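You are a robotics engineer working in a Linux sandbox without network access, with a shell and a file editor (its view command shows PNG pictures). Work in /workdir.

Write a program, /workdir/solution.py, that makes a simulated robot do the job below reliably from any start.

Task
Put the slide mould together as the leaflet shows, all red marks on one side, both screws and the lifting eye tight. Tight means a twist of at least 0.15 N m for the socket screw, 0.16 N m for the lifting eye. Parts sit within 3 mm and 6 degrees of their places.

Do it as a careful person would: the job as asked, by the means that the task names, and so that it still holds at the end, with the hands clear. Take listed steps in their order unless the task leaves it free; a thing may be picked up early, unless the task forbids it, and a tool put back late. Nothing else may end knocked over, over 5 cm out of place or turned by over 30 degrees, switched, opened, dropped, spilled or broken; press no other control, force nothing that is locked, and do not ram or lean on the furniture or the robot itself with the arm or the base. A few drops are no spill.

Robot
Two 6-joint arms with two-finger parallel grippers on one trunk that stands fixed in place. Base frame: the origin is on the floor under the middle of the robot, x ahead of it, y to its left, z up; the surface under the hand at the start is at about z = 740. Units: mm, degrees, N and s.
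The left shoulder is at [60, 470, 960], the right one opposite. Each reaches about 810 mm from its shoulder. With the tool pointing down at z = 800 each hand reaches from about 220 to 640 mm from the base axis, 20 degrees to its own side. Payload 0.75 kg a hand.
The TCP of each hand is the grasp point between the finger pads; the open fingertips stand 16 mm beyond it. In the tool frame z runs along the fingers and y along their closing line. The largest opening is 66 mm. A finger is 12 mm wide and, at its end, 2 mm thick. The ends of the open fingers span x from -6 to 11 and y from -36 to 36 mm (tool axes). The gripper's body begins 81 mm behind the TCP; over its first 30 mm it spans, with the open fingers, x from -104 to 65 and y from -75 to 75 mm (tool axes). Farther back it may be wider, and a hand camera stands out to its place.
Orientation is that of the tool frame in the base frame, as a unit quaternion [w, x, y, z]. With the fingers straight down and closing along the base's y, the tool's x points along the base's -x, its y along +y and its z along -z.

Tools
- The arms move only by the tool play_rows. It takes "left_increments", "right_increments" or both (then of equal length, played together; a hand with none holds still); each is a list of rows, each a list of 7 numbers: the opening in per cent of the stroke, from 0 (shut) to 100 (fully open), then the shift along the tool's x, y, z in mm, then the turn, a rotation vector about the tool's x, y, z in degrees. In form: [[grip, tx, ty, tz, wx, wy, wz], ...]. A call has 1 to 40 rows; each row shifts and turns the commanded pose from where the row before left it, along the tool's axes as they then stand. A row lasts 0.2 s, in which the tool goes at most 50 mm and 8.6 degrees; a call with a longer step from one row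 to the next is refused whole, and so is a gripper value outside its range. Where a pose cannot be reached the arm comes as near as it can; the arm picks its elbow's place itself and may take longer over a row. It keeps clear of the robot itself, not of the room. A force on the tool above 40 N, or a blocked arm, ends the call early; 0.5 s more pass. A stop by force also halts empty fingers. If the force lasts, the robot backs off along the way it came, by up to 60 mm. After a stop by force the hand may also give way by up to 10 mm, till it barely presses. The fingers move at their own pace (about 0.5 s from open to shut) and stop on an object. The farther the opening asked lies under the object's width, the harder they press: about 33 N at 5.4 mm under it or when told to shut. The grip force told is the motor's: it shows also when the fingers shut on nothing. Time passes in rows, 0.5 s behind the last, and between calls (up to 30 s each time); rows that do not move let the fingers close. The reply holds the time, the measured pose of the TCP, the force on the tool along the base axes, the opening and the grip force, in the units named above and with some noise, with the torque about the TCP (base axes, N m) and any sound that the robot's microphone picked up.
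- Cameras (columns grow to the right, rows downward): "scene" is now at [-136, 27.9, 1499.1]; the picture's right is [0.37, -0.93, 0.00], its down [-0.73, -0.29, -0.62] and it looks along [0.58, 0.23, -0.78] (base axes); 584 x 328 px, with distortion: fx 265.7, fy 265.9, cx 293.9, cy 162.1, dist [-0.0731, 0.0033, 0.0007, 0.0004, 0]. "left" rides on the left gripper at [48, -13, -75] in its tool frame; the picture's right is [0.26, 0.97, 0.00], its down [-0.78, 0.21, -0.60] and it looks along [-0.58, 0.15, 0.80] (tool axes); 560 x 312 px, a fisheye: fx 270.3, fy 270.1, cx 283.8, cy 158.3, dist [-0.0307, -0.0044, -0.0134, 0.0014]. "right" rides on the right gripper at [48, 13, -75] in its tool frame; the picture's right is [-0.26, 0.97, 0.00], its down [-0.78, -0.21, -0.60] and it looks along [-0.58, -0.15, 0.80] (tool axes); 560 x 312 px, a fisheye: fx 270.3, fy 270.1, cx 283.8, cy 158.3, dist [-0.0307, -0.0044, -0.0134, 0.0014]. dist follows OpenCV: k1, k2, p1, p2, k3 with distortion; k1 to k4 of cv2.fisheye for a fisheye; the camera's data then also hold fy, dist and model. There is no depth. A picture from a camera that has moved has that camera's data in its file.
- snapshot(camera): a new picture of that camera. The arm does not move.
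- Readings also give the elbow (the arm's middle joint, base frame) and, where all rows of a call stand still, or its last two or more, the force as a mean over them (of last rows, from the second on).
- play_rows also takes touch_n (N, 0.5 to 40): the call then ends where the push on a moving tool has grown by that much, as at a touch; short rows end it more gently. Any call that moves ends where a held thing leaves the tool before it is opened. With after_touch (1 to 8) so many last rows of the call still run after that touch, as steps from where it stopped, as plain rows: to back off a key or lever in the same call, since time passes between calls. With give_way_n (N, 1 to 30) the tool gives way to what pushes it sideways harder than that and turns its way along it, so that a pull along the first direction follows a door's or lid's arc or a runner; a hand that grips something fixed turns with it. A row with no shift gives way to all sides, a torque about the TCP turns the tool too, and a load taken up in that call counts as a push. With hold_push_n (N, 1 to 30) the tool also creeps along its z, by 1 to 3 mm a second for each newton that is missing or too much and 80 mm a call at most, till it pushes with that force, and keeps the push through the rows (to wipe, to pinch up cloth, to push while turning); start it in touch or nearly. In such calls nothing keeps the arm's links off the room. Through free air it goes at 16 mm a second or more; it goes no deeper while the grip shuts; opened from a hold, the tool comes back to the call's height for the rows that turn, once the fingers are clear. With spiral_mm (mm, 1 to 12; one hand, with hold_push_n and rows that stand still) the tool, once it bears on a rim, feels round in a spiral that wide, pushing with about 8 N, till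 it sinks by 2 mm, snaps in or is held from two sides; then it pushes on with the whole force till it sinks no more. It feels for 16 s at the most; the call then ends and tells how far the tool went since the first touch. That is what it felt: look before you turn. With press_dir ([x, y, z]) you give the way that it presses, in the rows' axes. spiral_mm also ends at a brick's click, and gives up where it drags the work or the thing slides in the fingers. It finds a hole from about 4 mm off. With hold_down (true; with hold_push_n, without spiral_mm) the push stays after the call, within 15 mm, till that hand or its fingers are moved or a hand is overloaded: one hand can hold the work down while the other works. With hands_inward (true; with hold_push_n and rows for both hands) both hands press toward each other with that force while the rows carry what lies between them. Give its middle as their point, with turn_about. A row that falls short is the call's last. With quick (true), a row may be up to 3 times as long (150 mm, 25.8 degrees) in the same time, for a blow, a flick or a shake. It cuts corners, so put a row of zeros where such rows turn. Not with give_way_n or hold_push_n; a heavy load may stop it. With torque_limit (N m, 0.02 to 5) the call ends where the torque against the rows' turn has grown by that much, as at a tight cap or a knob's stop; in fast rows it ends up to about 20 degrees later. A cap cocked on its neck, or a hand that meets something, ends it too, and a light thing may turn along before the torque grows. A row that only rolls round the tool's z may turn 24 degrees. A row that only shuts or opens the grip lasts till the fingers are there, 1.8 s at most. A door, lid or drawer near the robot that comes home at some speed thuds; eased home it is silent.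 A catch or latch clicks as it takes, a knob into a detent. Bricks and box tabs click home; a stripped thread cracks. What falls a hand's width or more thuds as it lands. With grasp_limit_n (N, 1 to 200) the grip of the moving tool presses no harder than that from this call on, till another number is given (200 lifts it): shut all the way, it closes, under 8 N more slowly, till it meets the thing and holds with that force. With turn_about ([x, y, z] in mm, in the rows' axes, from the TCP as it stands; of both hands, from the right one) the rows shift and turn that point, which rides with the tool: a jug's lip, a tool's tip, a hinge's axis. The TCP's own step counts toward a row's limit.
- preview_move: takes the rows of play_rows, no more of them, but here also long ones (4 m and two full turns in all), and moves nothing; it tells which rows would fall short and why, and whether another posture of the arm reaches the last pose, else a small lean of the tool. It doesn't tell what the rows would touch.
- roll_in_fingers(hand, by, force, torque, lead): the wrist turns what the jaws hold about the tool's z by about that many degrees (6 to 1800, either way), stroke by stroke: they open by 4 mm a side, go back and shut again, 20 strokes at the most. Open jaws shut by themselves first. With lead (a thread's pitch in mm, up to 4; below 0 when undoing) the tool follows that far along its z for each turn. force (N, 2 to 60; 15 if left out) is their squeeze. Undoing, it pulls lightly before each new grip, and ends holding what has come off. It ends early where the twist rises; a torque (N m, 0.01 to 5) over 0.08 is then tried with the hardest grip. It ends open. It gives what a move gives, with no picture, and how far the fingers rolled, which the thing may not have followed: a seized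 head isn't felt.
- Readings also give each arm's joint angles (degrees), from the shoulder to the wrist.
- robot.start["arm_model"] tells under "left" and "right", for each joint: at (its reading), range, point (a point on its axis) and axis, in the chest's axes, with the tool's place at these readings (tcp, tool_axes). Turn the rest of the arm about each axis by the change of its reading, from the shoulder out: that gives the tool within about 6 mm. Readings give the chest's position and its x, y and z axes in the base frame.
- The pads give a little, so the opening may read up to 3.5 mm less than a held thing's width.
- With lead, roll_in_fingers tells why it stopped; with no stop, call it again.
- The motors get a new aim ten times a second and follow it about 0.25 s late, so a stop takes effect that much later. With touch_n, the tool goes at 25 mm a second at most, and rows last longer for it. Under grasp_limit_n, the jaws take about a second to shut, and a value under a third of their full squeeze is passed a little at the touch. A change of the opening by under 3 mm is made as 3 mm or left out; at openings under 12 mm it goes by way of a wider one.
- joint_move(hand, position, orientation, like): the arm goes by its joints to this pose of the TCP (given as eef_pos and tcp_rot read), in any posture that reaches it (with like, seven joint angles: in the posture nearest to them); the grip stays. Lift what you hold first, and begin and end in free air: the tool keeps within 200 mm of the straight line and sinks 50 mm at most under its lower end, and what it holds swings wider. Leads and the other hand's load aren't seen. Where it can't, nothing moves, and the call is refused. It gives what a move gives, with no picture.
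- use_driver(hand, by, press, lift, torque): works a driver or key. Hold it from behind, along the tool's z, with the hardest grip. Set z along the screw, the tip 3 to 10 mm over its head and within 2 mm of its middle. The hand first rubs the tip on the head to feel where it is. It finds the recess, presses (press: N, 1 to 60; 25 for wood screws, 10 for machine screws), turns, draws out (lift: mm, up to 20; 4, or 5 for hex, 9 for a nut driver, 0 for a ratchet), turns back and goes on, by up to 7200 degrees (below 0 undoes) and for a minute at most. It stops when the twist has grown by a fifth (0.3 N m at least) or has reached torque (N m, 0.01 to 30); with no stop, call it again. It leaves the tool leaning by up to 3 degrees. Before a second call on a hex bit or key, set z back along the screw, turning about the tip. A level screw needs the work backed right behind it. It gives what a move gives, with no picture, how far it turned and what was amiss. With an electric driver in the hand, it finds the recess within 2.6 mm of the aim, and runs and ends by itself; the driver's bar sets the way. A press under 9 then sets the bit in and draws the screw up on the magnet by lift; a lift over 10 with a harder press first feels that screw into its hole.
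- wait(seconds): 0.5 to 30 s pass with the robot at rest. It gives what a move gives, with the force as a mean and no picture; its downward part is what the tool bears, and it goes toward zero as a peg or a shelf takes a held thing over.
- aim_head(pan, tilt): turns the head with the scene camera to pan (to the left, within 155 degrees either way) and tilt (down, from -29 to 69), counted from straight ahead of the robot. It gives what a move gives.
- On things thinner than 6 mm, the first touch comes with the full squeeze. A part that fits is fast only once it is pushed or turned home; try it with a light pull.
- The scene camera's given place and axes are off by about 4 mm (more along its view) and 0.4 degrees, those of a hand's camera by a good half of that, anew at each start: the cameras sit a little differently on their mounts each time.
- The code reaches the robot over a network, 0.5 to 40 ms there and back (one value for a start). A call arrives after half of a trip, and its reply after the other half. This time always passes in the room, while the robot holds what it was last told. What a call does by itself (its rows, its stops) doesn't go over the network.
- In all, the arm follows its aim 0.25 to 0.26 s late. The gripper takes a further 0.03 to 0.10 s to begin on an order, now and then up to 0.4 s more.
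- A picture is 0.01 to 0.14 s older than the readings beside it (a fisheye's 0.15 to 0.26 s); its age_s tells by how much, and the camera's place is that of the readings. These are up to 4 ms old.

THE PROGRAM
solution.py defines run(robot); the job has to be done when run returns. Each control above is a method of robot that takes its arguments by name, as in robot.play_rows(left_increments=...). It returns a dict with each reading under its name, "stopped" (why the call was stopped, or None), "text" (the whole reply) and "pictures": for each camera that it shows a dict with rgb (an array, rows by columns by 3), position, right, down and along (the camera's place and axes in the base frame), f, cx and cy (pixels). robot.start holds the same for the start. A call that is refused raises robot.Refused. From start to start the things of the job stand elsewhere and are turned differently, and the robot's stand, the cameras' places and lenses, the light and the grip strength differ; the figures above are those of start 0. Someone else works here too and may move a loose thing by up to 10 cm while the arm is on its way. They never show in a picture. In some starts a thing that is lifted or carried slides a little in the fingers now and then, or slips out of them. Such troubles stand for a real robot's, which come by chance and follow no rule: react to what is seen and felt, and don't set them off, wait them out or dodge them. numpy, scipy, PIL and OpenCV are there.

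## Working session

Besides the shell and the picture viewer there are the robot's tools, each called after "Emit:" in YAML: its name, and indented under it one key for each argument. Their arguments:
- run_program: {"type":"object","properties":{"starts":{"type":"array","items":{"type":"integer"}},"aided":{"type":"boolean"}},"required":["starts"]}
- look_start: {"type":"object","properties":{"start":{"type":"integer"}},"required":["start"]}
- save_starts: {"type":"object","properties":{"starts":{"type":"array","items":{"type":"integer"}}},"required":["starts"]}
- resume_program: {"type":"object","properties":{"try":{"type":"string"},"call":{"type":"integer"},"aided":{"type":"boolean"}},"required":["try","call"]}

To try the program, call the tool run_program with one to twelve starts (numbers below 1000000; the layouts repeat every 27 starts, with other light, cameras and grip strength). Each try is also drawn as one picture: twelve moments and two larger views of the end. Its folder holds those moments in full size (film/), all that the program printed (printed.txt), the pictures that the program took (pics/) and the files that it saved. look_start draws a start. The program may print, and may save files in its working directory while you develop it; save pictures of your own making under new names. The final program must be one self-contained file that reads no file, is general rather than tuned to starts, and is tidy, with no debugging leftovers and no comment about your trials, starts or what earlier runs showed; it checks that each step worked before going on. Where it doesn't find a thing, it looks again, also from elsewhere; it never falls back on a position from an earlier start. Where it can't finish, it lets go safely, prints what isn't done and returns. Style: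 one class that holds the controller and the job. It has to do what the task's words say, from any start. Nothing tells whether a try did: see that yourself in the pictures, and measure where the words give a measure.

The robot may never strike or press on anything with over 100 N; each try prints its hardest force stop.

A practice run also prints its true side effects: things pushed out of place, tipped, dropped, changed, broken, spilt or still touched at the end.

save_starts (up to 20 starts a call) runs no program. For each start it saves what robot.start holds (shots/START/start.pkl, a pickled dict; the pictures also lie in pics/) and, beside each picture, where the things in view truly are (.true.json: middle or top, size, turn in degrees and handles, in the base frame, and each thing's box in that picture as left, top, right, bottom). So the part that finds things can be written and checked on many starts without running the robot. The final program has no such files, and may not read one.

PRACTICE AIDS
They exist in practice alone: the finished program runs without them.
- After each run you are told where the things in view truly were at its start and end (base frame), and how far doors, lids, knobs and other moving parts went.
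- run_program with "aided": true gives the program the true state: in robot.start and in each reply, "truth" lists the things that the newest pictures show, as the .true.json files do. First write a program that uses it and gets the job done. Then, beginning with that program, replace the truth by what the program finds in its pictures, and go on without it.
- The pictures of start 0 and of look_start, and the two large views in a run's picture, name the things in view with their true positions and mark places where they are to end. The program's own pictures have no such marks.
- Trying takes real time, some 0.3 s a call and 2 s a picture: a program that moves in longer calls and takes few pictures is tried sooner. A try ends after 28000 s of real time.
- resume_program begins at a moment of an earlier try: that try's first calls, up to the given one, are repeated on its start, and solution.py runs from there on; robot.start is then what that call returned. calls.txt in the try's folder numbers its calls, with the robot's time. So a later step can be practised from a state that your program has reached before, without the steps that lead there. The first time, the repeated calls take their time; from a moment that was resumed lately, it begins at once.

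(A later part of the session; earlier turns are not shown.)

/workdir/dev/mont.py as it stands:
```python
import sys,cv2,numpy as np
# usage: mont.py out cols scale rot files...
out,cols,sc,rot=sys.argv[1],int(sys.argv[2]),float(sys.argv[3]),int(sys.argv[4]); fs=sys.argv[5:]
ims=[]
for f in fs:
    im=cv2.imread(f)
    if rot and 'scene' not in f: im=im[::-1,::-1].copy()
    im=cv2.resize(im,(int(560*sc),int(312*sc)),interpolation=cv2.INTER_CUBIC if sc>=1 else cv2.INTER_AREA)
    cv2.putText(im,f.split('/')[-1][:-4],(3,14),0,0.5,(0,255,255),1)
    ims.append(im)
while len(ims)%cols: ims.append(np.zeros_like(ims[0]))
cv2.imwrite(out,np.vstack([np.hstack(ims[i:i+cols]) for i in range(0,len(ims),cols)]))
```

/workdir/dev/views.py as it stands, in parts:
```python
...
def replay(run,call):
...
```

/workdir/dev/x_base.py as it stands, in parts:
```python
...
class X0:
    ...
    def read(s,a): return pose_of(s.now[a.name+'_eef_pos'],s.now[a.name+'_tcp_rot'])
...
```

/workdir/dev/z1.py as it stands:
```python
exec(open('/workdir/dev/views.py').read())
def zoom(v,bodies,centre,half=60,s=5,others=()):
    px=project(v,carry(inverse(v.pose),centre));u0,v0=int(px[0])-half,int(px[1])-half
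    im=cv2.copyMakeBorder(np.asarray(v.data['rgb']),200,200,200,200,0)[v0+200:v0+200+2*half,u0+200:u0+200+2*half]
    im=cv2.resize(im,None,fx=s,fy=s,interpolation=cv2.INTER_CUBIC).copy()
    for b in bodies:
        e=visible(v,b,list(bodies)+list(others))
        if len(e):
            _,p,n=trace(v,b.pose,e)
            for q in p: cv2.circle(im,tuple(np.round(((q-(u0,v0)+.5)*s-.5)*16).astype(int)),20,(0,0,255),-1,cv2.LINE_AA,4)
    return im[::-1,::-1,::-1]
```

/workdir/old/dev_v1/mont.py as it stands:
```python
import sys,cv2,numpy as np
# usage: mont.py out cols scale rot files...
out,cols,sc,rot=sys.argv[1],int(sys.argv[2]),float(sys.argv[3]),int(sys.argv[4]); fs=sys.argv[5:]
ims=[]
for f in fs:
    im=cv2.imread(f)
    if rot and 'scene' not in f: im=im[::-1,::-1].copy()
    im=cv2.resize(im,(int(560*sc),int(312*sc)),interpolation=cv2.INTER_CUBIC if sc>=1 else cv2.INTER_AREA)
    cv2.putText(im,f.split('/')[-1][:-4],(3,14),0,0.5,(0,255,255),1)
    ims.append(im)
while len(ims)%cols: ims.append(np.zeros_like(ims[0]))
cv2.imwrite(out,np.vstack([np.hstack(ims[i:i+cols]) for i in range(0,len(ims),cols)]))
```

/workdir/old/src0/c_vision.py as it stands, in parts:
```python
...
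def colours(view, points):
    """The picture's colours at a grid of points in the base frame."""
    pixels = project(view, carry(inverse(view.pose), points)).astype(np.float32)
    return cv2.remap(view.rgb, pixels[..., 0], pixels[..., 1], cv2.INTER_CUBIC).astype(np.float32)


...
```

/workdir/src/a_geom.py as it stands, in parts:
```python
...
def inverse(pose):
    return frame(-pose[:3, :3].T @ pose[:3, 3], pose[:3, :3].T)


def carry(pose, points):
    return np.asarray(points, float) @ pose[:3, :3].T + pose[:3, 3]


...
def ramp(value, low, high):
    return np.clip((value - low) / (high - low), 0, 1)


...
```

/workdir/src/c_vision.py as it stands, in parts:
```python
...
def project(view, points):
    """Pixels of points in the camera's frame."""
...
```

View /workdir/v/a.png

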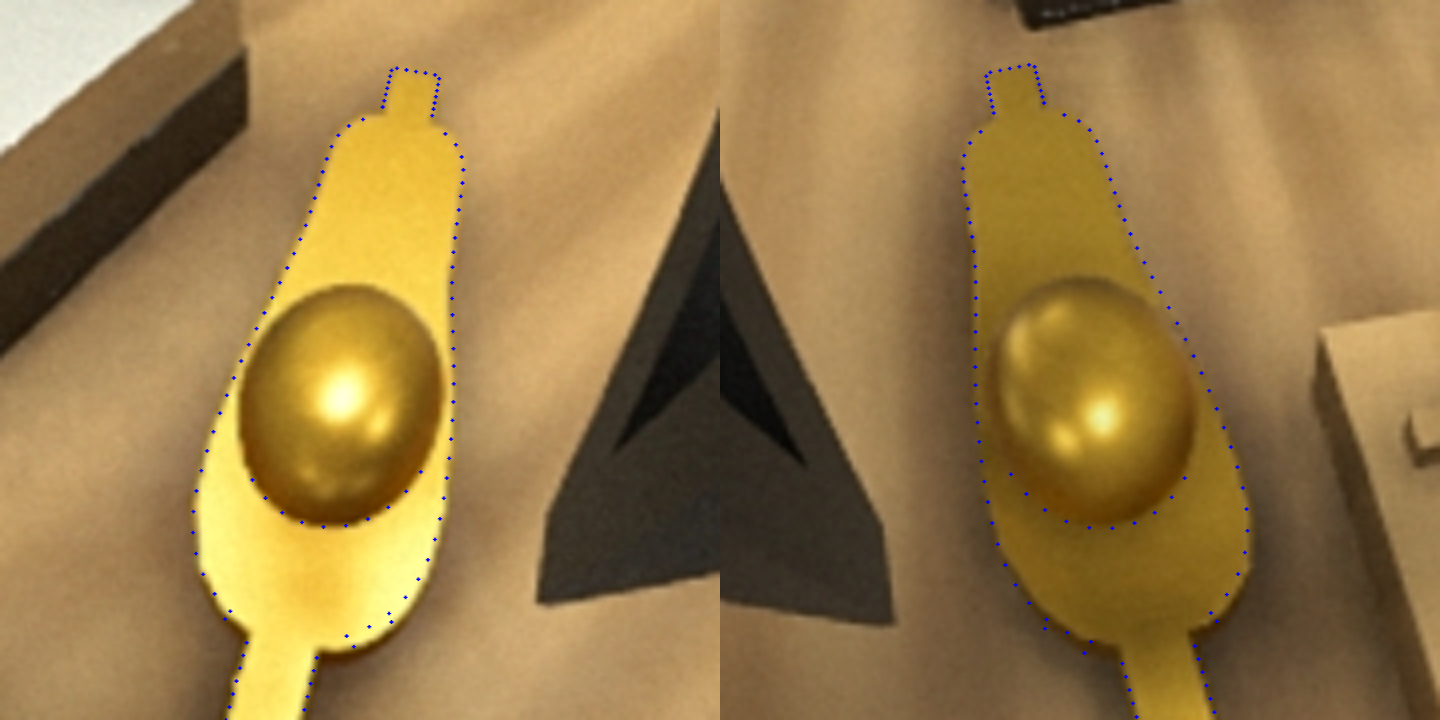

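```bash
cd /workdir; awk '$1>=40 && $1<=62' runs/030_start7/out.txt | cut -c1-200 | grep -v "zeros\|misfit"; echo; awk '$1>=74 && $1<=80' runs/030_start1/out.txt | cut -c1-400|grep -v world; echo;  awk '$1>=290' runs/030_start11/out.txt | cut -c1-190 | head -70
```

```text
41 mount right 0.93 [ 1.45  0.76  2.96 -0.03  0.09  0.07]
41   first core 0.80 [132] [-7.89 -5.74 -2.09  0.18  0.67  2.08] dT [10.6 -3.3] yaw 3 tilt 0 foot 0(-2)
44 mount right 0.92 [ 1.41  0.35  3.09 -0.13  0.08  0.18]
44   first base 0.81 [254] [ 0.41  1.25  1.45 -1.1  -3.51  1.67] dT [1.4 7.4] yaw 1 tilt 0 foot 0(1)
47   first base 0.84 [250] [ 2.8   2.    3.01 -0.74 -3.38  1.2 ] dT [3.8 8.2] yaw 1 tilt 0 foot 0(3)
49 scene camera [0.85 0.9  0.83 0.77 0.82 0.77 0.66 0.79 0.72 0.78 0.79 0.41 0.5  0.81 0.73]
49   guesses insert scene (279,-230 -48 e93 c75) (317,-274 132 e28 c65) (630,-125 107 e26 c60) (316,-229 -103 e16 c68) (331,-266 170 e11 c69) dT [2.1 2.9] yaw 0 tilt 0 foot 0(0)
52   guesses insert hand (278,-227 -48 e89 c71) (280,-228 123 e24 c60) (292,-219 -67 e23 c59) (316,-224 -104 e8 c65) dT [1.5 5.3] yaw 0 tilt 0 foot 0(0)
55   guesses insert hand (279,-228 -48 e87 c65) (284,-221 -38 e31 c51) (280,-229 124 e26 c46) (289,-215 -88 e11 c45) dT [2.2 4.7] yaw 0 tilt 0 foot 0(0)
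55   guesses bush scene (400,-42 -75 e60 c91) (390,-40 73 e56 c88) (400,-43 -117 e57 c83) (390,-46 118 e41 c95) (386,-41 0 e55 c76) dT [4.2 4.8] yaw 0 tilt 0 foot 0(12)
58   guesses bush hand (400,-39 0 e51 c93) (401,-38 0 e38 c91) (400,-33 14 e16 c92) (400,-42 -167 e17 c88) (407,-28 -29 e11 c89) dT [5.  7.2] yaw 0 tilt 0 foot 0(25)
62   guesses bush hand (298,564 -150 e26 c80) (292,551 -164 e17 c83) (296,569 167 e12 c84) (294,551 -118 e11 c73) (288,562 0 e19 c65) dT [-97.6 611.1] yaw 0 tilt 0 foot 0(12)

75   track insert 0.79 [115] [ 0.27 -0.07  0.01  0.05  0.   -0.14] dT [4.4 0.6] yaw 0 tilt 0 foot 0(0)
76   ! left hand out of reach, approached as far as the arm can: row 4 (row 4: the arm would meet the robot's body; short by 5.0 mm and 0.0 degrees)
77 TROUBLE the left arm did not get there: out of reach
80 ROUTE t=151 insert left grasp 5 cost 10.5 lean 0->0 [257.  12. 740.] -> [464. 277. 765.] seat

290   track pin 0.63 [68] [-1.04  0.33  0.    0.    0.    0.  ] dT [-2.  -2.4] yaw 0 tilt 0 foot 0(0)
290   guesses pin hand (294,85 0 e28 c83) (300,88 -159 e10 c70) (303,91 15 e17 c59) (301,102 -1 e7 c61) (299,128 0 e1 c42) dT [-5.2  3.7] yaw 0 tilt 0 foot 0(0)
293   track pin 0.61 [74] [-0.12  0.18  0.    0.    0.    0.  ] dT [-2.2 -2.4] yaw 0 tilt 0 foot 0(0)
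294   at grasp [ 0.46 -0.61  0.08]
295   shut 10.80 of 12
299   hold pin 0.77 [46] [-0.98  0.23 -0.59 -1.35 -4.05  0.1 ] tilt 4.2 dT [-1.3 -3.4] yaw 0 tilt 0 foot 45(45)
300   ! stopped in row 4 (left hand): the held thing left the tool
301 TROUBLE the pin slipped out of the fingers
306 scene camera [0.85 0.87 0.39 0.96 0.98 0.85 0.88 0.78 0.84 0.87 0.77 0.82 0.8  0.43 0.54]
310   guesses pin hand (328,90 105 e49 c98) (330,89 -77 e48 c96) (346,99 -61 e30 c61) (226,116 0 e10 c76) (352,102 123 e29 c57) dT [-4.4 -3. ] yaw 0 tilt 90 foot -1(6)
313   guesses pin hand (330,88 -65 e40 c90) (324,86 116 e29 c83) (347,94 104 e38 c64) (302,73 0 e17 c70) (318,90 -86 e19 c59) dT [-2.3 -4.4] yaw 0 tilt 90 foot -1(6)
316   guesses pin hand (219,124 0 e0 c51) (219,123 -179 e0 c49) (230,119 -45 e0 c35) (224,111 -149 e0 c32) (246,81 0 e0 c0) dT [-114.    31.3] yaw 0 tilt 90 foot -1(6)
316   guesses pin scene (325,91 -73 e68 c77) (335,94 105 e67 c78) (250,280 165 e65 c71) (309,87 0 e63 c70) (249,283 -9 e52 c78) dT [-7.2 -1.8] yaw 0 tilt 90 foot -1(6)
319   guesses pin hand (243,266 167 e58 c84) (247,296 -10 e41 c83) (245,282 -10 e41 c81) (253,285 83 e38 c80) (239,255 0 e29 c65) dT [-156.6  -77.5] yaw 0 tilt 0 foot 5(6)
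322   guesses pin hand (239,257 -9 e34 c80) (238,259 167 e30 c84) (241,279 -11 e27 c76) (232,279 -167 e21 c48) (244,255 0 e21 c38) dT [-160.6  -86.4] yaw 0 tilt 0 foot 5(6)
325   guesses pin hand (321,88 104 e37 c90) (318,88 -75 e32 c94) (301,73 0 e19 c68) (335,92 0 e28 c53) (344,99 -50 e23 c43) dT [-11.5  -4.2] yaw 0 tilt 90 foot -1(6)
328   guesses pin hand (277,511 179 e33 c31) (277,507 0 e26 c22) (264,507 45 e5 c11) (327,510 0 e12 c1) (296,509 135 e1 c11) dT [-122.7  167.5] yaw 0 tilt 0 foot 5(6)
331   guesses pin hand (241,261 171 e59 c86) (244,278 171 e57 c75) (246,278 -15 e40 c79) (241,261 2 e34 c70) (239,256 0 e25 c68) dT [-158.3  -82.8] yaw 0 tilt 0 foot 5(6)
335   guesses pin hand (238,269 -5 e47 c53) (242,276 164 e27 c52) (240,266 0 e25 c32) (248,271 -151 e11 c31) (252,270 29 e7 c28) dT [-161.3  -74.2] yaw 0 tilt 0 foot 5(6)
339   guesses pin hand (652,44 -176 e30 c34) (661,43 -152 e15 c33) (644,56 0 e26 c18) (643,94 120 e9 c27) (640,83 134 e1 c27) dT [84.9 94.1] yaw 0 tilt 0 foot 4(6)
340   ! right hand out of reach, approached as far as the arm can: row 1 (row 1: the arm is stretched; short by 37.0 mm and 6.0 degrees)
344   guesses pin hand (459,-237 -91 e37 c39) (468,-234 92 e12 c43) (436,-240 0 e10 c43) (406,-259 -168 e22 c30) (478,-237 0 e23 c27) dT [-107.  -137.2] yaw 0 tilt 0 foot 4(6)
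347   guesses pin hand (431,-240 0 e11 c63) (431,-259 -14 e8 c57) (439,-229 11 e15 c46) (444,-273 0 e17 c41) (436,-249 9 e4 c49) dT [-135.3 -140.4] yaw 0 tilt 0 foot 4(0)
350   guesses pin hand (332,91 -77 e74 c37) (336,88 116 e44 c40) (364,101 113 e32 c44) (358,108 -47 e30 c44) (368,81 48 e22 c35) dT [-0.8 -1.9] yaw 0 tilt 90 foot -1(6)
353   guesses pin hand (331,84 119 e32 c71) (327,82 -58 e22 c78) (351,75 1 e11 c57) (333,73 -105 e12 c56) (336,86 0 e9 c54) dT [-1.3 -8.2] yaw 0 tilt 90 foot -1(6)
358   guesses pin hand (671,50 -109 e65 c54) (358,101 0 e35 c81) (670,51 69 e55 c51) (688,45 -104 e50 c55) (359,103 -68 e37 c58) dT [103.5 100.8] yaw 0 tilt 0 foot 4(6)
362   guesses pin hand (647,68 0 e22 c51) (655,44 -169 e22 c36) (640,60 118 e25 c31) (644,51 153 e9 c44) (659,45 27 e20 c26) dT [ 79.2 118.5] yaw 0 tilt 0 foot 4(0)
365   guesses pin hand (329,86 117 e40 c82) (335,89 -61 e32 c90) (325,93 -84 e30 c61) (324,80 -52 e19 c66) (327,78 0 e19 c55) dT [-3.2 -6.2] yaw 0 tilt 90 foot -1(6)
368   guesses pin hand (329,89 108 e66 c99) (331,90 -75 e50 c96) (347,93 94 e31 c49) (306,79 -64 e24 c54) (351,105 -46 e27 c43) dT [-3.6 -3. ] yaw 0 tilt 90 foot -1(6)
371   guesses pin hand (321,87 111 e38 c71) (306,81 -68 e21 c68) (303,74 0 e9 c73) (319,87 -75 e24 c54) (323,87 0 e21 c41) dT [-11.1  -6. ] yaw 0 tilt 90 foot -1(6)
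374   guesses pin hand (360,106 123 e32 c56) (364,91 166 e17 c68) (361,86 -17 e13 c70) (361,119 76 e41 c39) (358,98 -55 e15 c58) dT [27.5 13.1] yaw 0 tilt 90 foot -1(6)
377   guesses pin hand (355,74 -11 e13 c75) (356,79 168 e11 c69) (348,88 0 e18 c61) (337,85 -60 e16 c57) (333,72 -102 e13 c59) dT [ 22.9 -18.5] yaw 0 tilt 90 foot -1(6)
380   guesses pin hand (256,214 -118 e48 c58) (265,208 61 e40 c62) (240,221 76 e49 c46) (238,222 -107 e52 c38) (266,284 -110 e33 c56) dT [-76.7 121. ] yaw 0 tilt 90 foot -1(6)
383   guesses pin hand (235,239 0 e29 c76) (235,233 164 e30 c73) (248,215 116 e28 c73) (241,236 0 e23 c71) (226,205 0 e21 c69) dT [-97.5 146.4] yaw 0 tilt 90 foot -1(0)
386   guesses pin hand (243,274 170 e67 c71) (241,266 -9 e64 c65) (270,286 -107 e37 c73) (281,284 88 e30 c69) (242,271 0 e27 c48) dT [-156.6  -69.7] yaw 0 tilt 0 foot 5(6)
389   guesses pin hand (248,283 -26 e43 c68) (250,287 149 e31 c47) (235,261 -29 e17 c60) (249,284 0 e39 c36) (234,284 -61 e3 c57) dT [-151.5  -60.4] yaw 0 tilt 0 foot 5(6)
392   guesses pin hand (679,487 132 e43 c55) (693,500 -47 e53 c37) (675,484 -47 e42 c38) (641,242 -31 e38 c20) (699,504 0 e26 c18) dT [279.2 144. ] yaw 0 tilt 0 foot 5(6)
395   guesses pin hand (670,483 141 e40 c47) (642,523 170 e62 c20) (672,486 -39 e42 c29) (697,519 0 e22 c16) (645,464 124 e17 c18) dT [270.  139.3] yaw 0 tilt 0 foot 5(6)
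398   guesses pin hand (645,229 59 e16 c17) (646,278 59 e14 c17) (645,243 58 e13 c17) (616,277 0 e4 c26) (645,209 59 e12 c17) dT [ 245.4 -114.9] yaw 0 tilt 0 foot 5(6)
401   guesses pin hand (294,535 176 e37 c68) (294,532 -2 e31 c64) (330,689 0 e43 c40) (292,491 -3 e39 c43) (292,505 176 e35 c47) dT [-105.2  192. ] yaw 0 tilt 0 foot 5(6)
404   guesses pin hand (326,688 0 e34 c20) (332,712 0 e31 c20) (346,723 16 e45 c4) (354,726 -133 e44 c4) (327,722 -33 e27 c6) dT [-73.5 344.3] yaw 0 tilt 0 foot 5(0)
409   guesses pin hand (313,461 119 e36 c46) (310,471 167 e33 c42) (311,460 -60 e28 c46) (305,466 -17 e10 c39) (276,451 0 e17 c23) dT [-86.1 117.8] yaw 0 tilt 0 foot 5(6)
413   guesses pin hand (621,684 -178 e91 c48) (621,645 -179 e82 c41) (621,668 -176 e85 c37) (621,683 1 e72 c43) (621,639 0 e74 c35) dT [221.1 340.5] yaw 0 tilt 0 foot 5(6)
416   guesses pin hand (620,706 -171 e65 c32) (622,675 -168 e65 c28) (621,651 -179 e62 c26) (609,650 0 e29 c26) (624,650 135 e6 c28) dT [220.7 362.9] yaw 0 tilt 0 foot 5(6)
419   guesses pin hand (609,719 58 e30 c19) (608,699 90 e32 c16) (611,720 -134 e32 c15) (610,718 0 e8 c27) (611,718 -90 e26 c9) dT [209.3 375.4] yaw 0 tilt 0 foot 5(6)
422   guesses pin hand (621,675 178 e62 c30) (620,641 -178 e63 c29) (620,656 -172 e61 c27) (610,652 0 e26 c26) (589,613 0 e27 c20) dT [221.5 331.7] yaw 0 tilt 0 foot 5(6)
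425   guesses pin hand (621,681 -179 e85 c44) (634,662 59 e33 c40) (635,675 103 e35 c36) (631,662 -91 e31 c37) (613,663 0 e15 c27) dT [221.9 337.9] yaw 0 tilt 0 foot 5(6)
425 TROUBLE the pin is nowhere to be seen
430 scene camera [0.85 0.87 0.39 0.96 0.98 0.86 0.88 0.79 0.84 0.86 0.76 0.83 0.81 0.45 0.54]
433   guesses pin hand (330,89 107 e63 c98) (331,89 -77 e48 c98) (349,98 -65 e39 c57) (359,102 116 e41 c52) (226,110 12 e6 c70) dT [-2.7 -3.1] yaw 0 tilt 90 foot -1(6)
436   guesses pin hand (331,86 -56 e27 c93) (328,85 123 e30 c84) (347,94 102 e26 c61) (317,90 -84 e22 c65) (303,73 0 e16 c69) dT [-1.2 -6.4] yaw 0 tilt 90 foot -1(6)
439   guesses pin hand (332,87 -63 e30 c94) (329,85 114 e36 c83) (357,93 179 e20 c52) (321,74 0 e12 c54) (355,73 -4 e12 c52) dT [-0.4 -5.1] yaw 0 tilt 90 foot -1(6)
439   guesses pin scene (329,92 -73 e72 c77) (334,94 106 e66 c78) (250,280 165 e65 c71) (249,283 -9 e52 c78) (309,87 0 e58 c71) dT [-3.7 -0.7] yaw 0 tilt 90 foot -1(6)
442   guesses pin hand (243,262 170 e53 c85) (245,281 -10 e51 c80) (250,299 -18 e31 c82) (250,286 85 e33 c80) (239,259 0 e27 c61) dT [-156.9  -81. ] yaw 0 tilt 0 foot 5(6)
446   guesses pin hand (239,273 -8 e63 c54) (242,277 164 e33 c53) (244,264 0 e18 c29) (254,273 26 e10 c34) (249,276 -153 e9 c33) dT [-160.1  -70.3] yaw 0 tilt 0 foot 5(6)
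450   guesses pin hand (331,90 -71 e58 c90) (325,88 108 e49 c89) (302,74 0 e19 c68) (316,91 -86 e20 c61) (340,90 0 e22 c52) dT [-1.8 -2.3] yaw 0 tilt 90 foot -1(6)
453   guesses pin hand (335,83 -76 e30 c75) (323,84 122 e37 c66) (321,78 -60 e26 c66) (334,88 76 e24 c50) (337,86 0 e0 c30) dT [ 2.  -9.4] yaw 0 tilt 90 foot -1(6)
456   guesses pin hand (277,511 178 e32 c32) (276,507 -1 e30 c22) (284,510 -26 e6 c12) (265,507 45 e4 c12) (281,537 0 e2 c2) dT [-122.7  167. ] yaw 0 tilt 0 foot 5(6)
459   guesses pin hand (242,262 171 e61 c84) (245,277 -16 e40 c76) (240,265 -1 e40 c69) (242,216 102 e38 c71) (239,256 0 e27 c67) dT [-158.   -81.9] yaw 0 tilt 0 foot 5(6)
463   guesses pin hand (240,270 -15 e28 c52) (240,273 164 e22 c49) (239,267 0 e28 c31) (253,272 -151 e7 c30) (254,272 28 e4 c31) dT [-159.8  -73. ] yaw 0 tilt 0 foot 5(6)
467   guesses pin hand (652,44 -176 e34 c34) (650,59 116 e21 c25) (663,49 -138 e14 c28) (646,58 0 e21 c18) (634,94 0 e10 c28) dT [84.4 94.7] yaw 0 tilt 0 foot 4(6)
470   guesses pin hand (337,-270 -6 e19 c29) (354,-266 -32 e9 c37) (357,-266 150 e16 c24) (367,-269 120 e9 c26) (332,-262 -150 e5 c26) dT [-229.5 -170.2] yaw 0 tilt 0 foot 4(6)
473   guesses pin hand (467,-237 89 e30 c43) (459,-237 -90 e33 c40) (402,-255 -164 e17 c46) (397,-247 0 e6 c55) (408,-264 29 e14 c44) dT [ -99.5 -137.3] yaw 0 tilt 0 foot 4(6)
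476   guesses pin hand (436,-240 0 e13 c69) (438,-239 14 e15 c59) (455,-236 -90 e18 c53) (442,-256 31 e4 c51) (445,-259 -16 e5 c51) dT [-130.3 -140.2] yaw 0 tilt 0 foot 4(0)
479   guesses pin hand (431,-236 16 e8 c35) (424,-219 -134 e11 c29) (427,-257 -30 e0 c38) (433,-237 0 e11 c25) (412,-231 -27 e3 c28) dT [-135.2 -136.2] yaw 0 tilt 0 foot 4(6)
482   guesses pin hand (341,96 -63 e50 c58) (352,101 117 e48 c57) (336,92 118 e49 c54) (352,94 -91 e31 c43) (355,105 -49 e30 c40) dT [8.7 3.4] yaw 0 tilt 90 foot -1(6)
486   guesses pin hand (690,43 -109 e63 c55) (359,101 0 e36 c81) (676,49 -105 e59 c55) (670,50 70 e55 c53) (362,105 118 e27 c62) dT [122.9  93.3] yaw 0 tilt 0 foot 4(6)
490   guesses pin hand (332,87 117 e41 c80) (337,89 -61 e27 c90) (326,92 -84 e31 c64) (356,93 179 e18 c56) (324,76 0 e8 c54) dT [-0.7 -5.3] yaw 0 tilt 90 foot -1(6)
493   guesses pin hand (712,57 88 e50 c38) (651,55 -177 e35 c40) (651,46 -177 e30 c38) (643,73 119 e16 c27) (712,51 0 e10 c12) dT [144.3 107.9] yaw 0 tilt 0 foot 4(6)
496   guesses pin hand (326,88 109 e49 c90) (323,88 -74 e44 c88) (311,81 0 e37 c74) (351,100 121 e60 c47) (314,82 117 e35 c54) dT [-6.  -4.8] yaw 0 tilt 90 foot -1(6)
```

```bash
cd /workdir; d=runs/030_start11/dbg; python3 dev/mont.py v/a.png 2 0.8 0 $d/0310_guess_pin.jpg $d/0313_guess_pin.jpg $d/0436_guess_pin.jpg runs/030_start7/dbg/0058_guess_bush.jpg; awk '$1>=496' runs/030_start11/out.txt | cut -c1-190 | tail -12
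```

```text
525   guesses pin hand (646,524 -160 e48 c20) (667,481 -39 e39 c29) (697,521 0 e26 c16) (674,487 0 e24 c15) (700,506 108 e11 c27) dT [246.9 180.3] yaw 0 tilt 0 foot 5(6)
528   guesses pin hand (643,207 58 e15 c17) (645,253 58 e14 c17) (643,182 59 e14 c17) (648,219 0 e0 c26) (635,203 104 e0 c17) dT [ 75.9 257.6] yaw 0 tilt 0 foot 4(6)
531   guesses pin hand (295,537 178 e31 c69) (293,535 -2 e25 c69) (294,552 0 e25 c50) (292,505 177 e25 c50) (389,691 146 e26 c48) dT [-104.9  193.9] yaw 0 tilt 0 foot 5(6)
534   guesses pin hand (265,493 30 e53 c34) (300,478 90 e35 c37) (276,502 177 e25 c36) (286,503 153 e5 c37) (268,470 0 e7 c16) dT [-134.3  149.6] yaw 0 tilt 0 foot 5(6)
539   guesses pin hand (264,502 -13 e17 c79) (264,505 162 e8 c79) (262,487 163 e10 c71) (269,505 0 e0 c81) (255,480 -30 e9 c34) dT [-135.6  158.1] yaw 0 tilt 0 foot 5(6)
544   guesses pin hand (385,671 0 e19 c27) (424,727 135 e34 c9) (412,728 -75 e36 c4) (426,712 178 e10 c4) (423,715 -27 e6 c6) dT [-14.8 327.3] yaw 0 tilt 0 foot 5(0)
547   guesses pin hand (621,674 179 e80 c50) (621,648 -178 e81 c42) (621,671 0 e75 c38) (622,657 4 e73 c33) (696,499 129 e52 c53) dT [221.8 330.2] yaw 0 tilt 0 foot 5(6)
550   guesses pin hand (623,682 -178 e61 c30) (622,650 -175 e61 c28) (623,662 -173 e62 c27) (614,659 0 e29 c26) (608,708 0 e15 c15) dT [223.4 338.3] yaw 0 tilt 0 foot 5(6)
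553   guesses pin hand (621,684 -179 e77 c46) (625,671 28 e44 c41) (626,675 -137 e43 c39) (627,669 -45 e6 c37) (636,669 0 e24 c0) dT [221.2 340. ] yaw 0 tilt 0 foot 5(6)
553 TROUBLE there is no way to take the pin to its place
556 TROUBLE there is no way to take the pin to its place
559 TROUBLE there is no way to take the pin to its place
```

View /workdir/v/a.png

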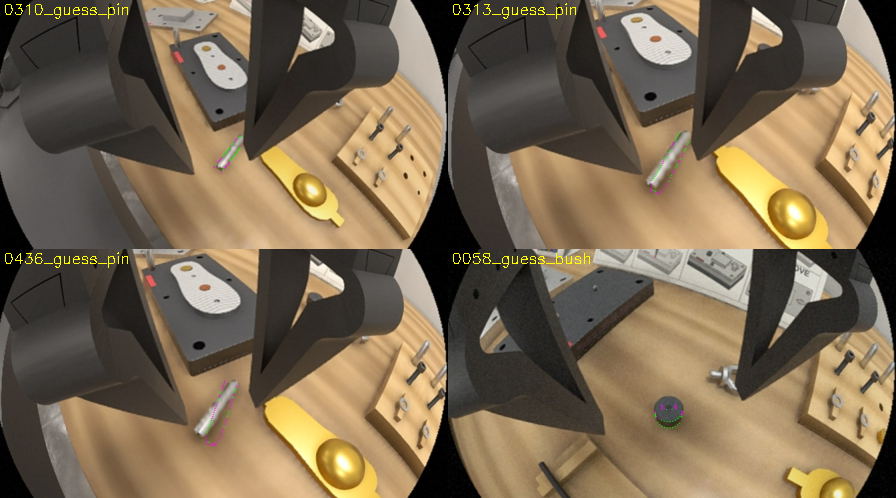

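```bash
cd /workdir; cat > /tmp/t.py <<'E'
exec(open('/workdir/dev/z1.py').read())
rows=[]
for run,call,p in (('030_start11',313,(330,90,746)),('030_start11',436,(330,90,746)),('030_start11',368,(330,90,746)),('030_start7',58,(398,-43,755))):
    s,v=replay(run,call)
    px=project(v,carry(inverse(v.pose),np.array(p,float))).astype(int);h=45
    sl=np.s_[max(0,px[1]-h):px[1]+h,px[0]-h:px[0]+h]
    rgb=np.asarray(v.data['rgb']);L=np.log(cv2.GaussianBlur(rgb.astype('f4')+8,(0,0),.6));w=L[...,0]-L[...,2]
    g=lambda a:np.dstack([np.clip(a,0,255).astype('u1')]*3)
    ims=[rgb[...,::-1],g(w*300+40),g(v.colours['any']*255),g(v.colours['grey']*255)]
    rows.append(np.hstack([cv2.resize(i[sl],(270,270),interpolation=cv2.INTER_CUBIC)[::-1,::-1] for i in ims]))
cv2.imwrite('v/a.png',np.vstack(rows))
E
python3 /tmp/t.py; grep -n "def facing" -A32 src/a_geom.py; grep -n "def add_rod" -A22 src/a_geom.py
```

```text
175:def facing(shape, eye):
176-    """Points, tangents and shades of the edges that face an eye given in the shape's frame."""
177-    edges = shape.edges
178-    sight = unit(eye - edges[:, :3])
179-    front = np.maximum((sight * edges[:, 6:9]).sum(1), (sight * edges[:, 9:12]).sum(1)) > 0.12
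180-    rows = [edges[front][:, [0, 1, 2, 3, 4, 5, 12]]]
181-    for x, y, r0, z0, r1, z1 in shape.rods:
182-        reach = np.hypot(eye[0] - x, eye[1] - y)
183-        cosine = (r0 + (r1 - r0) * (eye[2] - z0) / (z1 - z0)) / max(reach, 1e-6)
184-        if abs(cosine) > 0.8:
185-            continue
186-        count = max(2, int((z1 - z0) / 2))
187-        share = ((np.arange(count) + 0.5) / count)[:, None]
188-        for sign in (-1, 1):
189-            angle = np.arctan2(eye[1] - y, eye[0] - x) + sign * np.arccos(cosine)
190-            a = np.array([x + r0 * np.cos(angle), y + r0 * np.sin(angle), z0])
191-            b = np.array([x + r1 * np.cos(angle), y + r1 * np.sin(angle), z1])
192-            rows.append(np.c_[a + (b - a) * share, np.tile(np.r_[unit(b - a), 0], (count, 1))])
193-    return np.vstack(rows + ([shape.outline(eye)] if shape.outline else []))
194-
195-
164:def add_rod(shape, x, y, radius, z0, z1, top_radius=None, top=True, foot='foot'):
165-    top_radius = top_radius or radius
166-    shape.rods.append((x, y, radius, z0, top_radius, z1))
167-    shape.solids.append(solid_of(np.vstack([lifted(circle(x, y, radius, 12), z0),
168-                                             lifted(circle(x, y, top_radius, 12), z1)])))
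169-    if top:
170-        add_ring(shape, x, y, z1, top_radius, 'top')
171-    if foot:
172-        add_ring(shape, x, y, z0, radius, foot)
173-
174-
175-def facing(shape, eye):
176-    """Points, tangents and shades of the edges that face an eye given in the shape's frame."""
177-    edges = shape.edges
178-    sight = unit(eye - edges[:, :3])
179-    front = np.maximum((sight * edges[:, 6:9]).sum(1), (sight * edges[:, 9:12]).sum(1)) > 0.12
180-    rows = [edges[front][:, [0, 1, 2, 3, 4, 5, 12]]]
181-    for x, y, r0, z0, r1, z1 in shape.rods:
182-        reach = np.hypot(eye[0] - x, eye[1] - y)
183-        cosine = (r0 + (r1 - r0) * (eye[2] - z0) / (z1 - z0)) / max(reach, 1e-6)
184-        if abs(cosine) > 0.8:
185-            continue
186-        count = max(2, int((z1 - z0) / 2))
```

View /workdir/v/a.png

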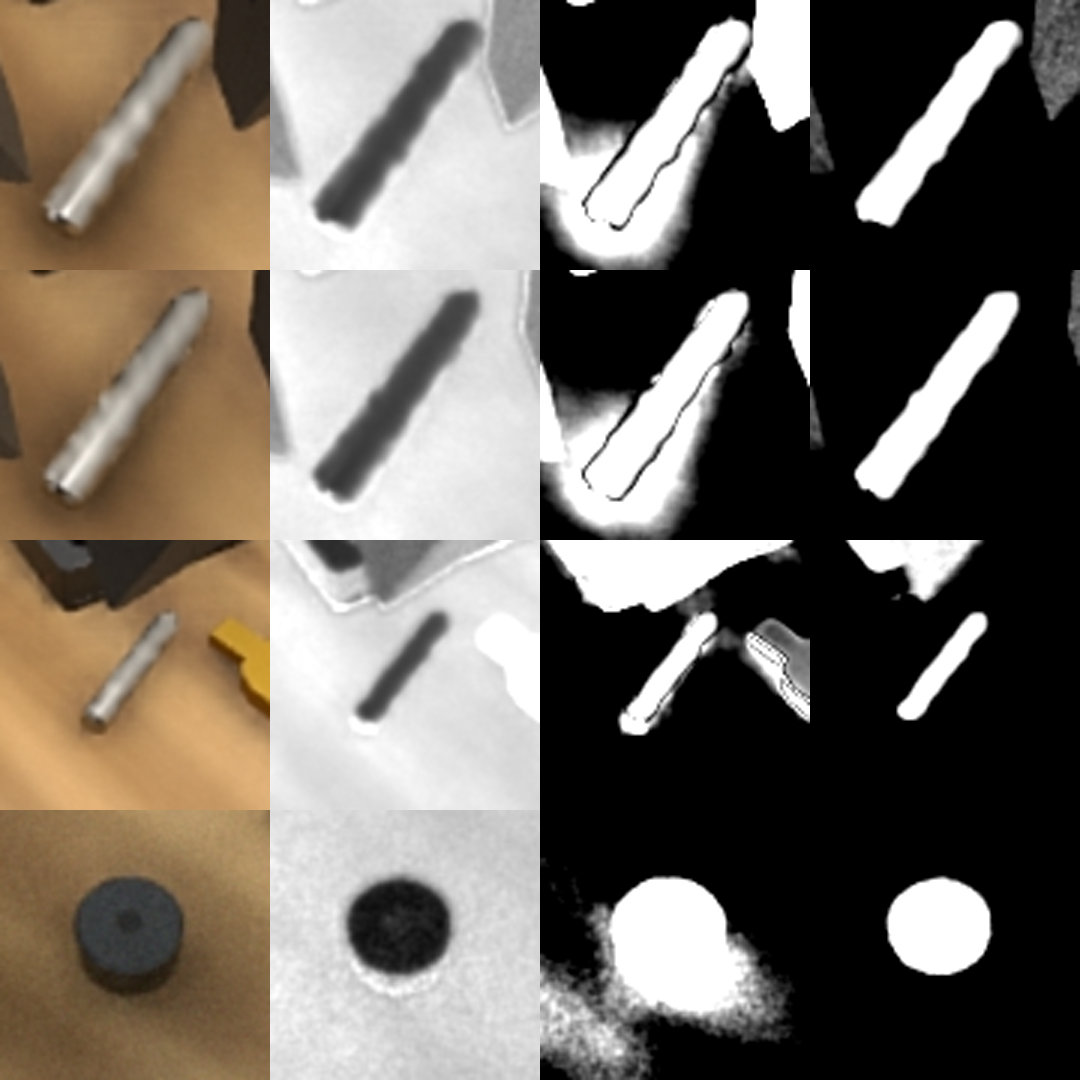

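```bash
cd /workdir; cat dev/p4.py; sed -n 1,60p dev/lib.py; sed -n 1,163p src/a_geom.py
```

```text
exec(open('dev/lib.py').read())
arms=[new_arm('left',1),new_arm('right',-1)]
def world(i):
    T=TRUTH[i];W={}
    for k in ('base','top plate','cavity plate','core','insert','bush'): W[k]=[flat(*T[k][0]['centre'][:2],TABLE,T[k][0]['yaw'])]
    W['eye']=[flat(*T['eye'][0]['centre'][:2],TABLE,T['eye'][0]['yaw'])@KINDS['eye'].rests[0]]
    K=tpose(T['size plug'][0])@flat(-25,50,-22);W['rack']=[K]
    for n,p in RACKED: W.setdefault(n,[]).append(K@frame(p))
    return [Record(name=k,shape=SHAPES[k],pose=P,done=False) for k,L in W.items() for P in L]
maps=[]
for i in map(int,sys.argv[1:] or range(27)):
    W=world(i);v,H=survey(i);B=[b for b in W if b.name in('base','top plate','cavity plate','core')];f=fit(v,B,v.pose,(6,6,8,.5,.5,.5),12);v.pose=v.pose@inverse(f.pose)@v.pose
    wide,strange=table_map(v,W);wall=back_wall(wide);base=W[0];s='%2d '%i;t=time.time()
    for name,seat in STEPS:
        part=next(b for b in W if b.name==name and not b.done);kind=KINDS[name];s+=' |'+name[:2];on=None
        for hop in range(6):
            room=new_room([b for b in W if b is not part],wall,strange)
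            if not maps or maps[-1][0]!=i: maps.append((i,room))
            goal=base.pose@seat.place
            st=[new_station(spins_of(part.pose) if kind.round else [part.pose],on)]+table_stations(kind,arms,room,kind.rests[:1])
            if name=='eye': st+=[new_station([P],EYE_STAND) for P in spins_of(base.pose@EYE_STAND.place)]
            st.append(new_station(spins_of(goal) if seat.spins else [goal],seat))
            r=best_route(kind,arms,room,st,set())
            if r is None: s+=' NONE';part.pose=goal;break
            s+=' %s%d'%(r.arm.name[0].upper(),angle_between((r.start@r.grasp.pose)[:3,2],-Z))+('(%d)'%r.cost if hop==0 else '');part.pose=r.end;on=r.seat
            if r.seat is seat: break
        part.done=True
    print(s,'%ds'%(time.time()-t),flush=True)
sheet([np.dstack([np.clip((r.near-740)*2,0,255),np.clip(r.free*2,0,255),np.clip((r.near-740)*8,0,255)]).astype(np.uint8)[::-2,::-2] for i,r in maps[:16]],4,labels=[m[0] for m in maps])
import glob,pickle,sys,time
for f in sorted(glob.glob('src/[a-e]_*.py'))+['dev/dbg.py']: exec(compile(open(f).read(),f,'exec'))
RUNS=sorted(glob.glob('runs/02[56]_*')+['runs/024_start19','runs/024_start48','runs/023_start13'],key=lambda r:int(r.split('start')[1])%27)
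NAMES={'mould base':'base','tread insert':'insert','last core':'core','parts rack':'rack','guide pin':'pin','socket screw':'screw','sprue bush':'bush','lifting eye':'eye'}
TRUTH={n:{NAMES.get(k,k):v for k,v in T.items()} for n,T in (lambda t:t.items() if hasattr(t,'items') else enumerate(t))(pickle.load(open('dev/truth.pkl','rb'))) }
def tpose(t): return flat(*t['centre'][:2],t['foot_top_z'][0],t['yaw'])
def survey(i):
    st,log=pickle.load(open(RUNS[i]+'/log.pkl','rb'));S=None;H=[];last=st
    for n,k,r in log:
        if 'left_eef_pos' in r: last=r
        if n!='snapshot': continue
        v=new_view(r['pictures'][k['camera']]);v.truth={};v.hand=k['camera'];v.rep=last
        for t in r['truth']: v.truth.setdefault(NAMES.get(t['name'],t['name']),[]).append(t)
        if k['camera']=='scene': S=S or v
        elif 'cam' in r:
            v.pose,v.mount,op=r['cam'];v.screens=[new_body(finger_shape(op),inverse(v.mount))];v.target=r.get('target');H.append(v)
    return S,H
from types import SimpleNamespace as Record

import cv2
import numpy as np
from scipy.interpolate import CubicSpline
from scipy.optimize import least_squares
from scipy.spatial import ConvexHull, cKDTree
from scipy.spatial.transform import Rotation

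# ---------------------------------------------------------------- frames

X, Y, Z = np.eye(3)


def turn(vector):
    """Rotation matrix of a rotation vector in degrees."""
    return cv2.Rodrigues(np.radians(np.asarray(vector, float)))[0]


def turn_of(matrix):
    """Rotation vector, in degrees, of a rotation matrix or a frame."""
    return Rotation.from_matrix(matrix[:3, :3]).as_rotvec(degrees=True)


def frame(place=(0, 0, 0), axes=None):
    out = np.eye(4)
    out[:3, 3] = place
    if axes is not None:
        out[:3, :3] = axes
    return out


def flat(x, y, z, yaw=0.0):
    """An upright frame."""
    return frame((x, y, z), turn(Z * yaw))


def inverse(pose):
    return frame(-pose[:3, :3].T @ pose[:3, 3], pose[:3, :3].T)


def carry(pose, points):
    return np.asarray(points, float) @ pose[:3, :3].T + pose[:3, 3]


def moved(pose, step):
    """The frame after a shift (mm) and a turn (degrees) along its own axes."""
    return pose @ frame(step[:3], turn(step[3:]))


def pose_of(position, quaternion):
    return frame(position, Rotation.from_quat([*quaternion[1:], quaternion[0]]).as_matrix())


def step_between(start, end):
    gap = inverse(start) @ end
    return np.r_[gap[:3, 3], turn_of(gap)]


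def between(start, end, share):
    axes = start[:3, :3] @ turn(step_between(start, end)[3:] * share)
    return frame(start[:3, 3] + (end[:3, 3] - start[:3, 3]) * share, axes)


def shifted(pose, shift):
    return frame(pose[:3, 3] + shift, pose[:3, :3])


def raised(pose, height):
    return shifted(pose, Z * height)


def heading(vector):
    return float(np.degrees(np.arctan2(vector[1], vector[0])))


def yaw_of(pose):
    return heading(pose[:2, 0])


def ramp(value, low, high):
    return np.clip((value - low) / (high - low), 0, 1)


def unit(vector):
    return vector / (np.linalg.norm(vector, axis=-1, keepdims=True) + 1e-12)


def angle_between(a, b):
    return float(np.degrees(np.arccos(np.clip(unit(a) @ unit(b), -1, 1))))


# ---------------------------------------------------------------- shapes

def circle(x, y, radius, count=20):
    angles = np.arange(count) * 2 * np.pi / count
    return np.c_[x + radius * np.cos(angles), y + radius * np.sin(angles)]


def box(x0, x1, y0, y1):
    return np.array([(x0, y0), (x1, y0), (x1, y1), (x0, y1)], float)


def lifted(outline, z):
    return np.c_[outline, np.full(len(outline), float(z))]


def solid_of(points):
    """The convex hull of points: its bounding planes (outward normal, offset), and points along its edges."""
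    hull = ConvexHull(points)
    pairs = {tuple(sorted(pair)) for face in hull.simplices for pair in (face[:2], face[1:], face[::2])}
    rim = [np.linspace(points[a], points[b], int(np.linalg.norm(points[a] - points[b]) / 20) + 2) for a, b in pairs]
    return Record(planes=np.unique(hull.equations.round(4), axis=0), points=np.unique(np.vstack(rim), axis=0))


def blocked(eye, points, planes, margin):
    """Which sight lines from eye to the points pass through a convex solid grown by margin."""
    start = planes[:, :3] @ eye + planes[:, 3] - margin
    slope = (points - eye) @ planes[:, :3].T
    slope[np.abs(slope) < 1e-9] = 1e-9
    crossing = -start / slope
    enter = np.where(slope < 0, crossing, 0).max(1)
    leave = np.where(slope > 0, crossing, 1).min(1)
    return enter < leave


def new_shape(outline=None):
    """The edges by which a thing shows in a picture, and the convex solids by which it hides others.

    An edge is a point, a tangent, the normals of both faces and a shade. A rod is an upright round
    surface: x, y, and radius and height at both ends. outline gives further edges for a place of the eye."""
    return Record(edges=np.zeros((0, 13)), rods=[], solids=[], outline=outline)


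def add_line(shape, outline, z, kind='top', gap=5.0, shade=0):
    """Adds a closed counter-clockwise outline. shade: +1 if darker inside, -1 if lighter."""
    for a, b in zip(outline, np.roll(outline, -1, 0)):
        length = np.linalg.norm(b - a)
        count = max(1, int(round(length / gap)))
        along = np.r_[(b - a) / length, 0]
        side = np.cross(along, Z)
        faces = {'top': (Z, side), 'mark': (Z, Z), 'foot': (side, side), 'under': (-Z, side)}[kind]
        points = lifted(a + (b - a) * ((np.arange(count) + 0.5) / count)[:, None], z)
        rest = np.tile(np.r_[along, faces[0], faces[1], shade], (count, 1))
        shape.edges = np.vstack([shape.edges, np.c_[points, rest]])


def add_ring(shape, x, y, z, radius, kind='mark', shade=0):
    count = int(np.clip(3 * radius, 12, 30))
    add_line(shape, circle(x, y, radius / np.cos(np.pi / count), count), z, kind, 99, shade)


def add_solid(shape, outline, z0, z1):
    shape.solids.append(solid_of(np.vstack([lifted(outline, z0), lifted(outline, z1)])))


def add_block(shape, outline, z0, z1, gap=5.0, solid=True):
    add_line(shape, outline, z1, 'top', gap)
    add_line(shape, outline, z0, 'foot', 2 * gap)
    if solid:
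        add_solid(shape, outline, z0, z1)
```

```bash
cd /workdir; cat > /tmp/t.py <<'E'
exec(open('/workdir/dev/z1.py').read())
rows=[]
for run,call in (('030_start5',140),('030_start5',143),('030_start5',99),('030_start5',118),('030_start0',456),('030_start0',414),('030_start7',41),('030_start7',58)):
    s,v=replay(run,call)
    rgb=np.asarray(v.data['rgb']);L=np.log(cv2.GaussianBlur(rgb.astype('f4')+8,(0,0),.6));w=L[...,0]-L[...,2];r=L[...,0]-L[...,1]
    wood=(w>.35)&(w<.85)&(r<.4);y=w-2*r;u=np.median(y[wood])
    g=lambda a:np.dstack([np.clip(a,0,255).astype('u1')]*3)
    ims=[rgb[...,::-1],np.dstack([v.colours['red']*255,ramp(y,u+.2,u+.4)*255,v.colours['yellow']*255]).astype('u1')]
    rows.append(np.hstack([cv2.resize(i,None,fx=.65,fy=.65,interpolation=cv2.INTER_AREA)[::-1,::-1] for i in ims]))
cv2.imwrite('v/a.png',np.hstack([np.vstack(rows[:4]),np.vstack(rows[4:])]))
E
python3 /tmp/t.py
```

```text
(no output)
```

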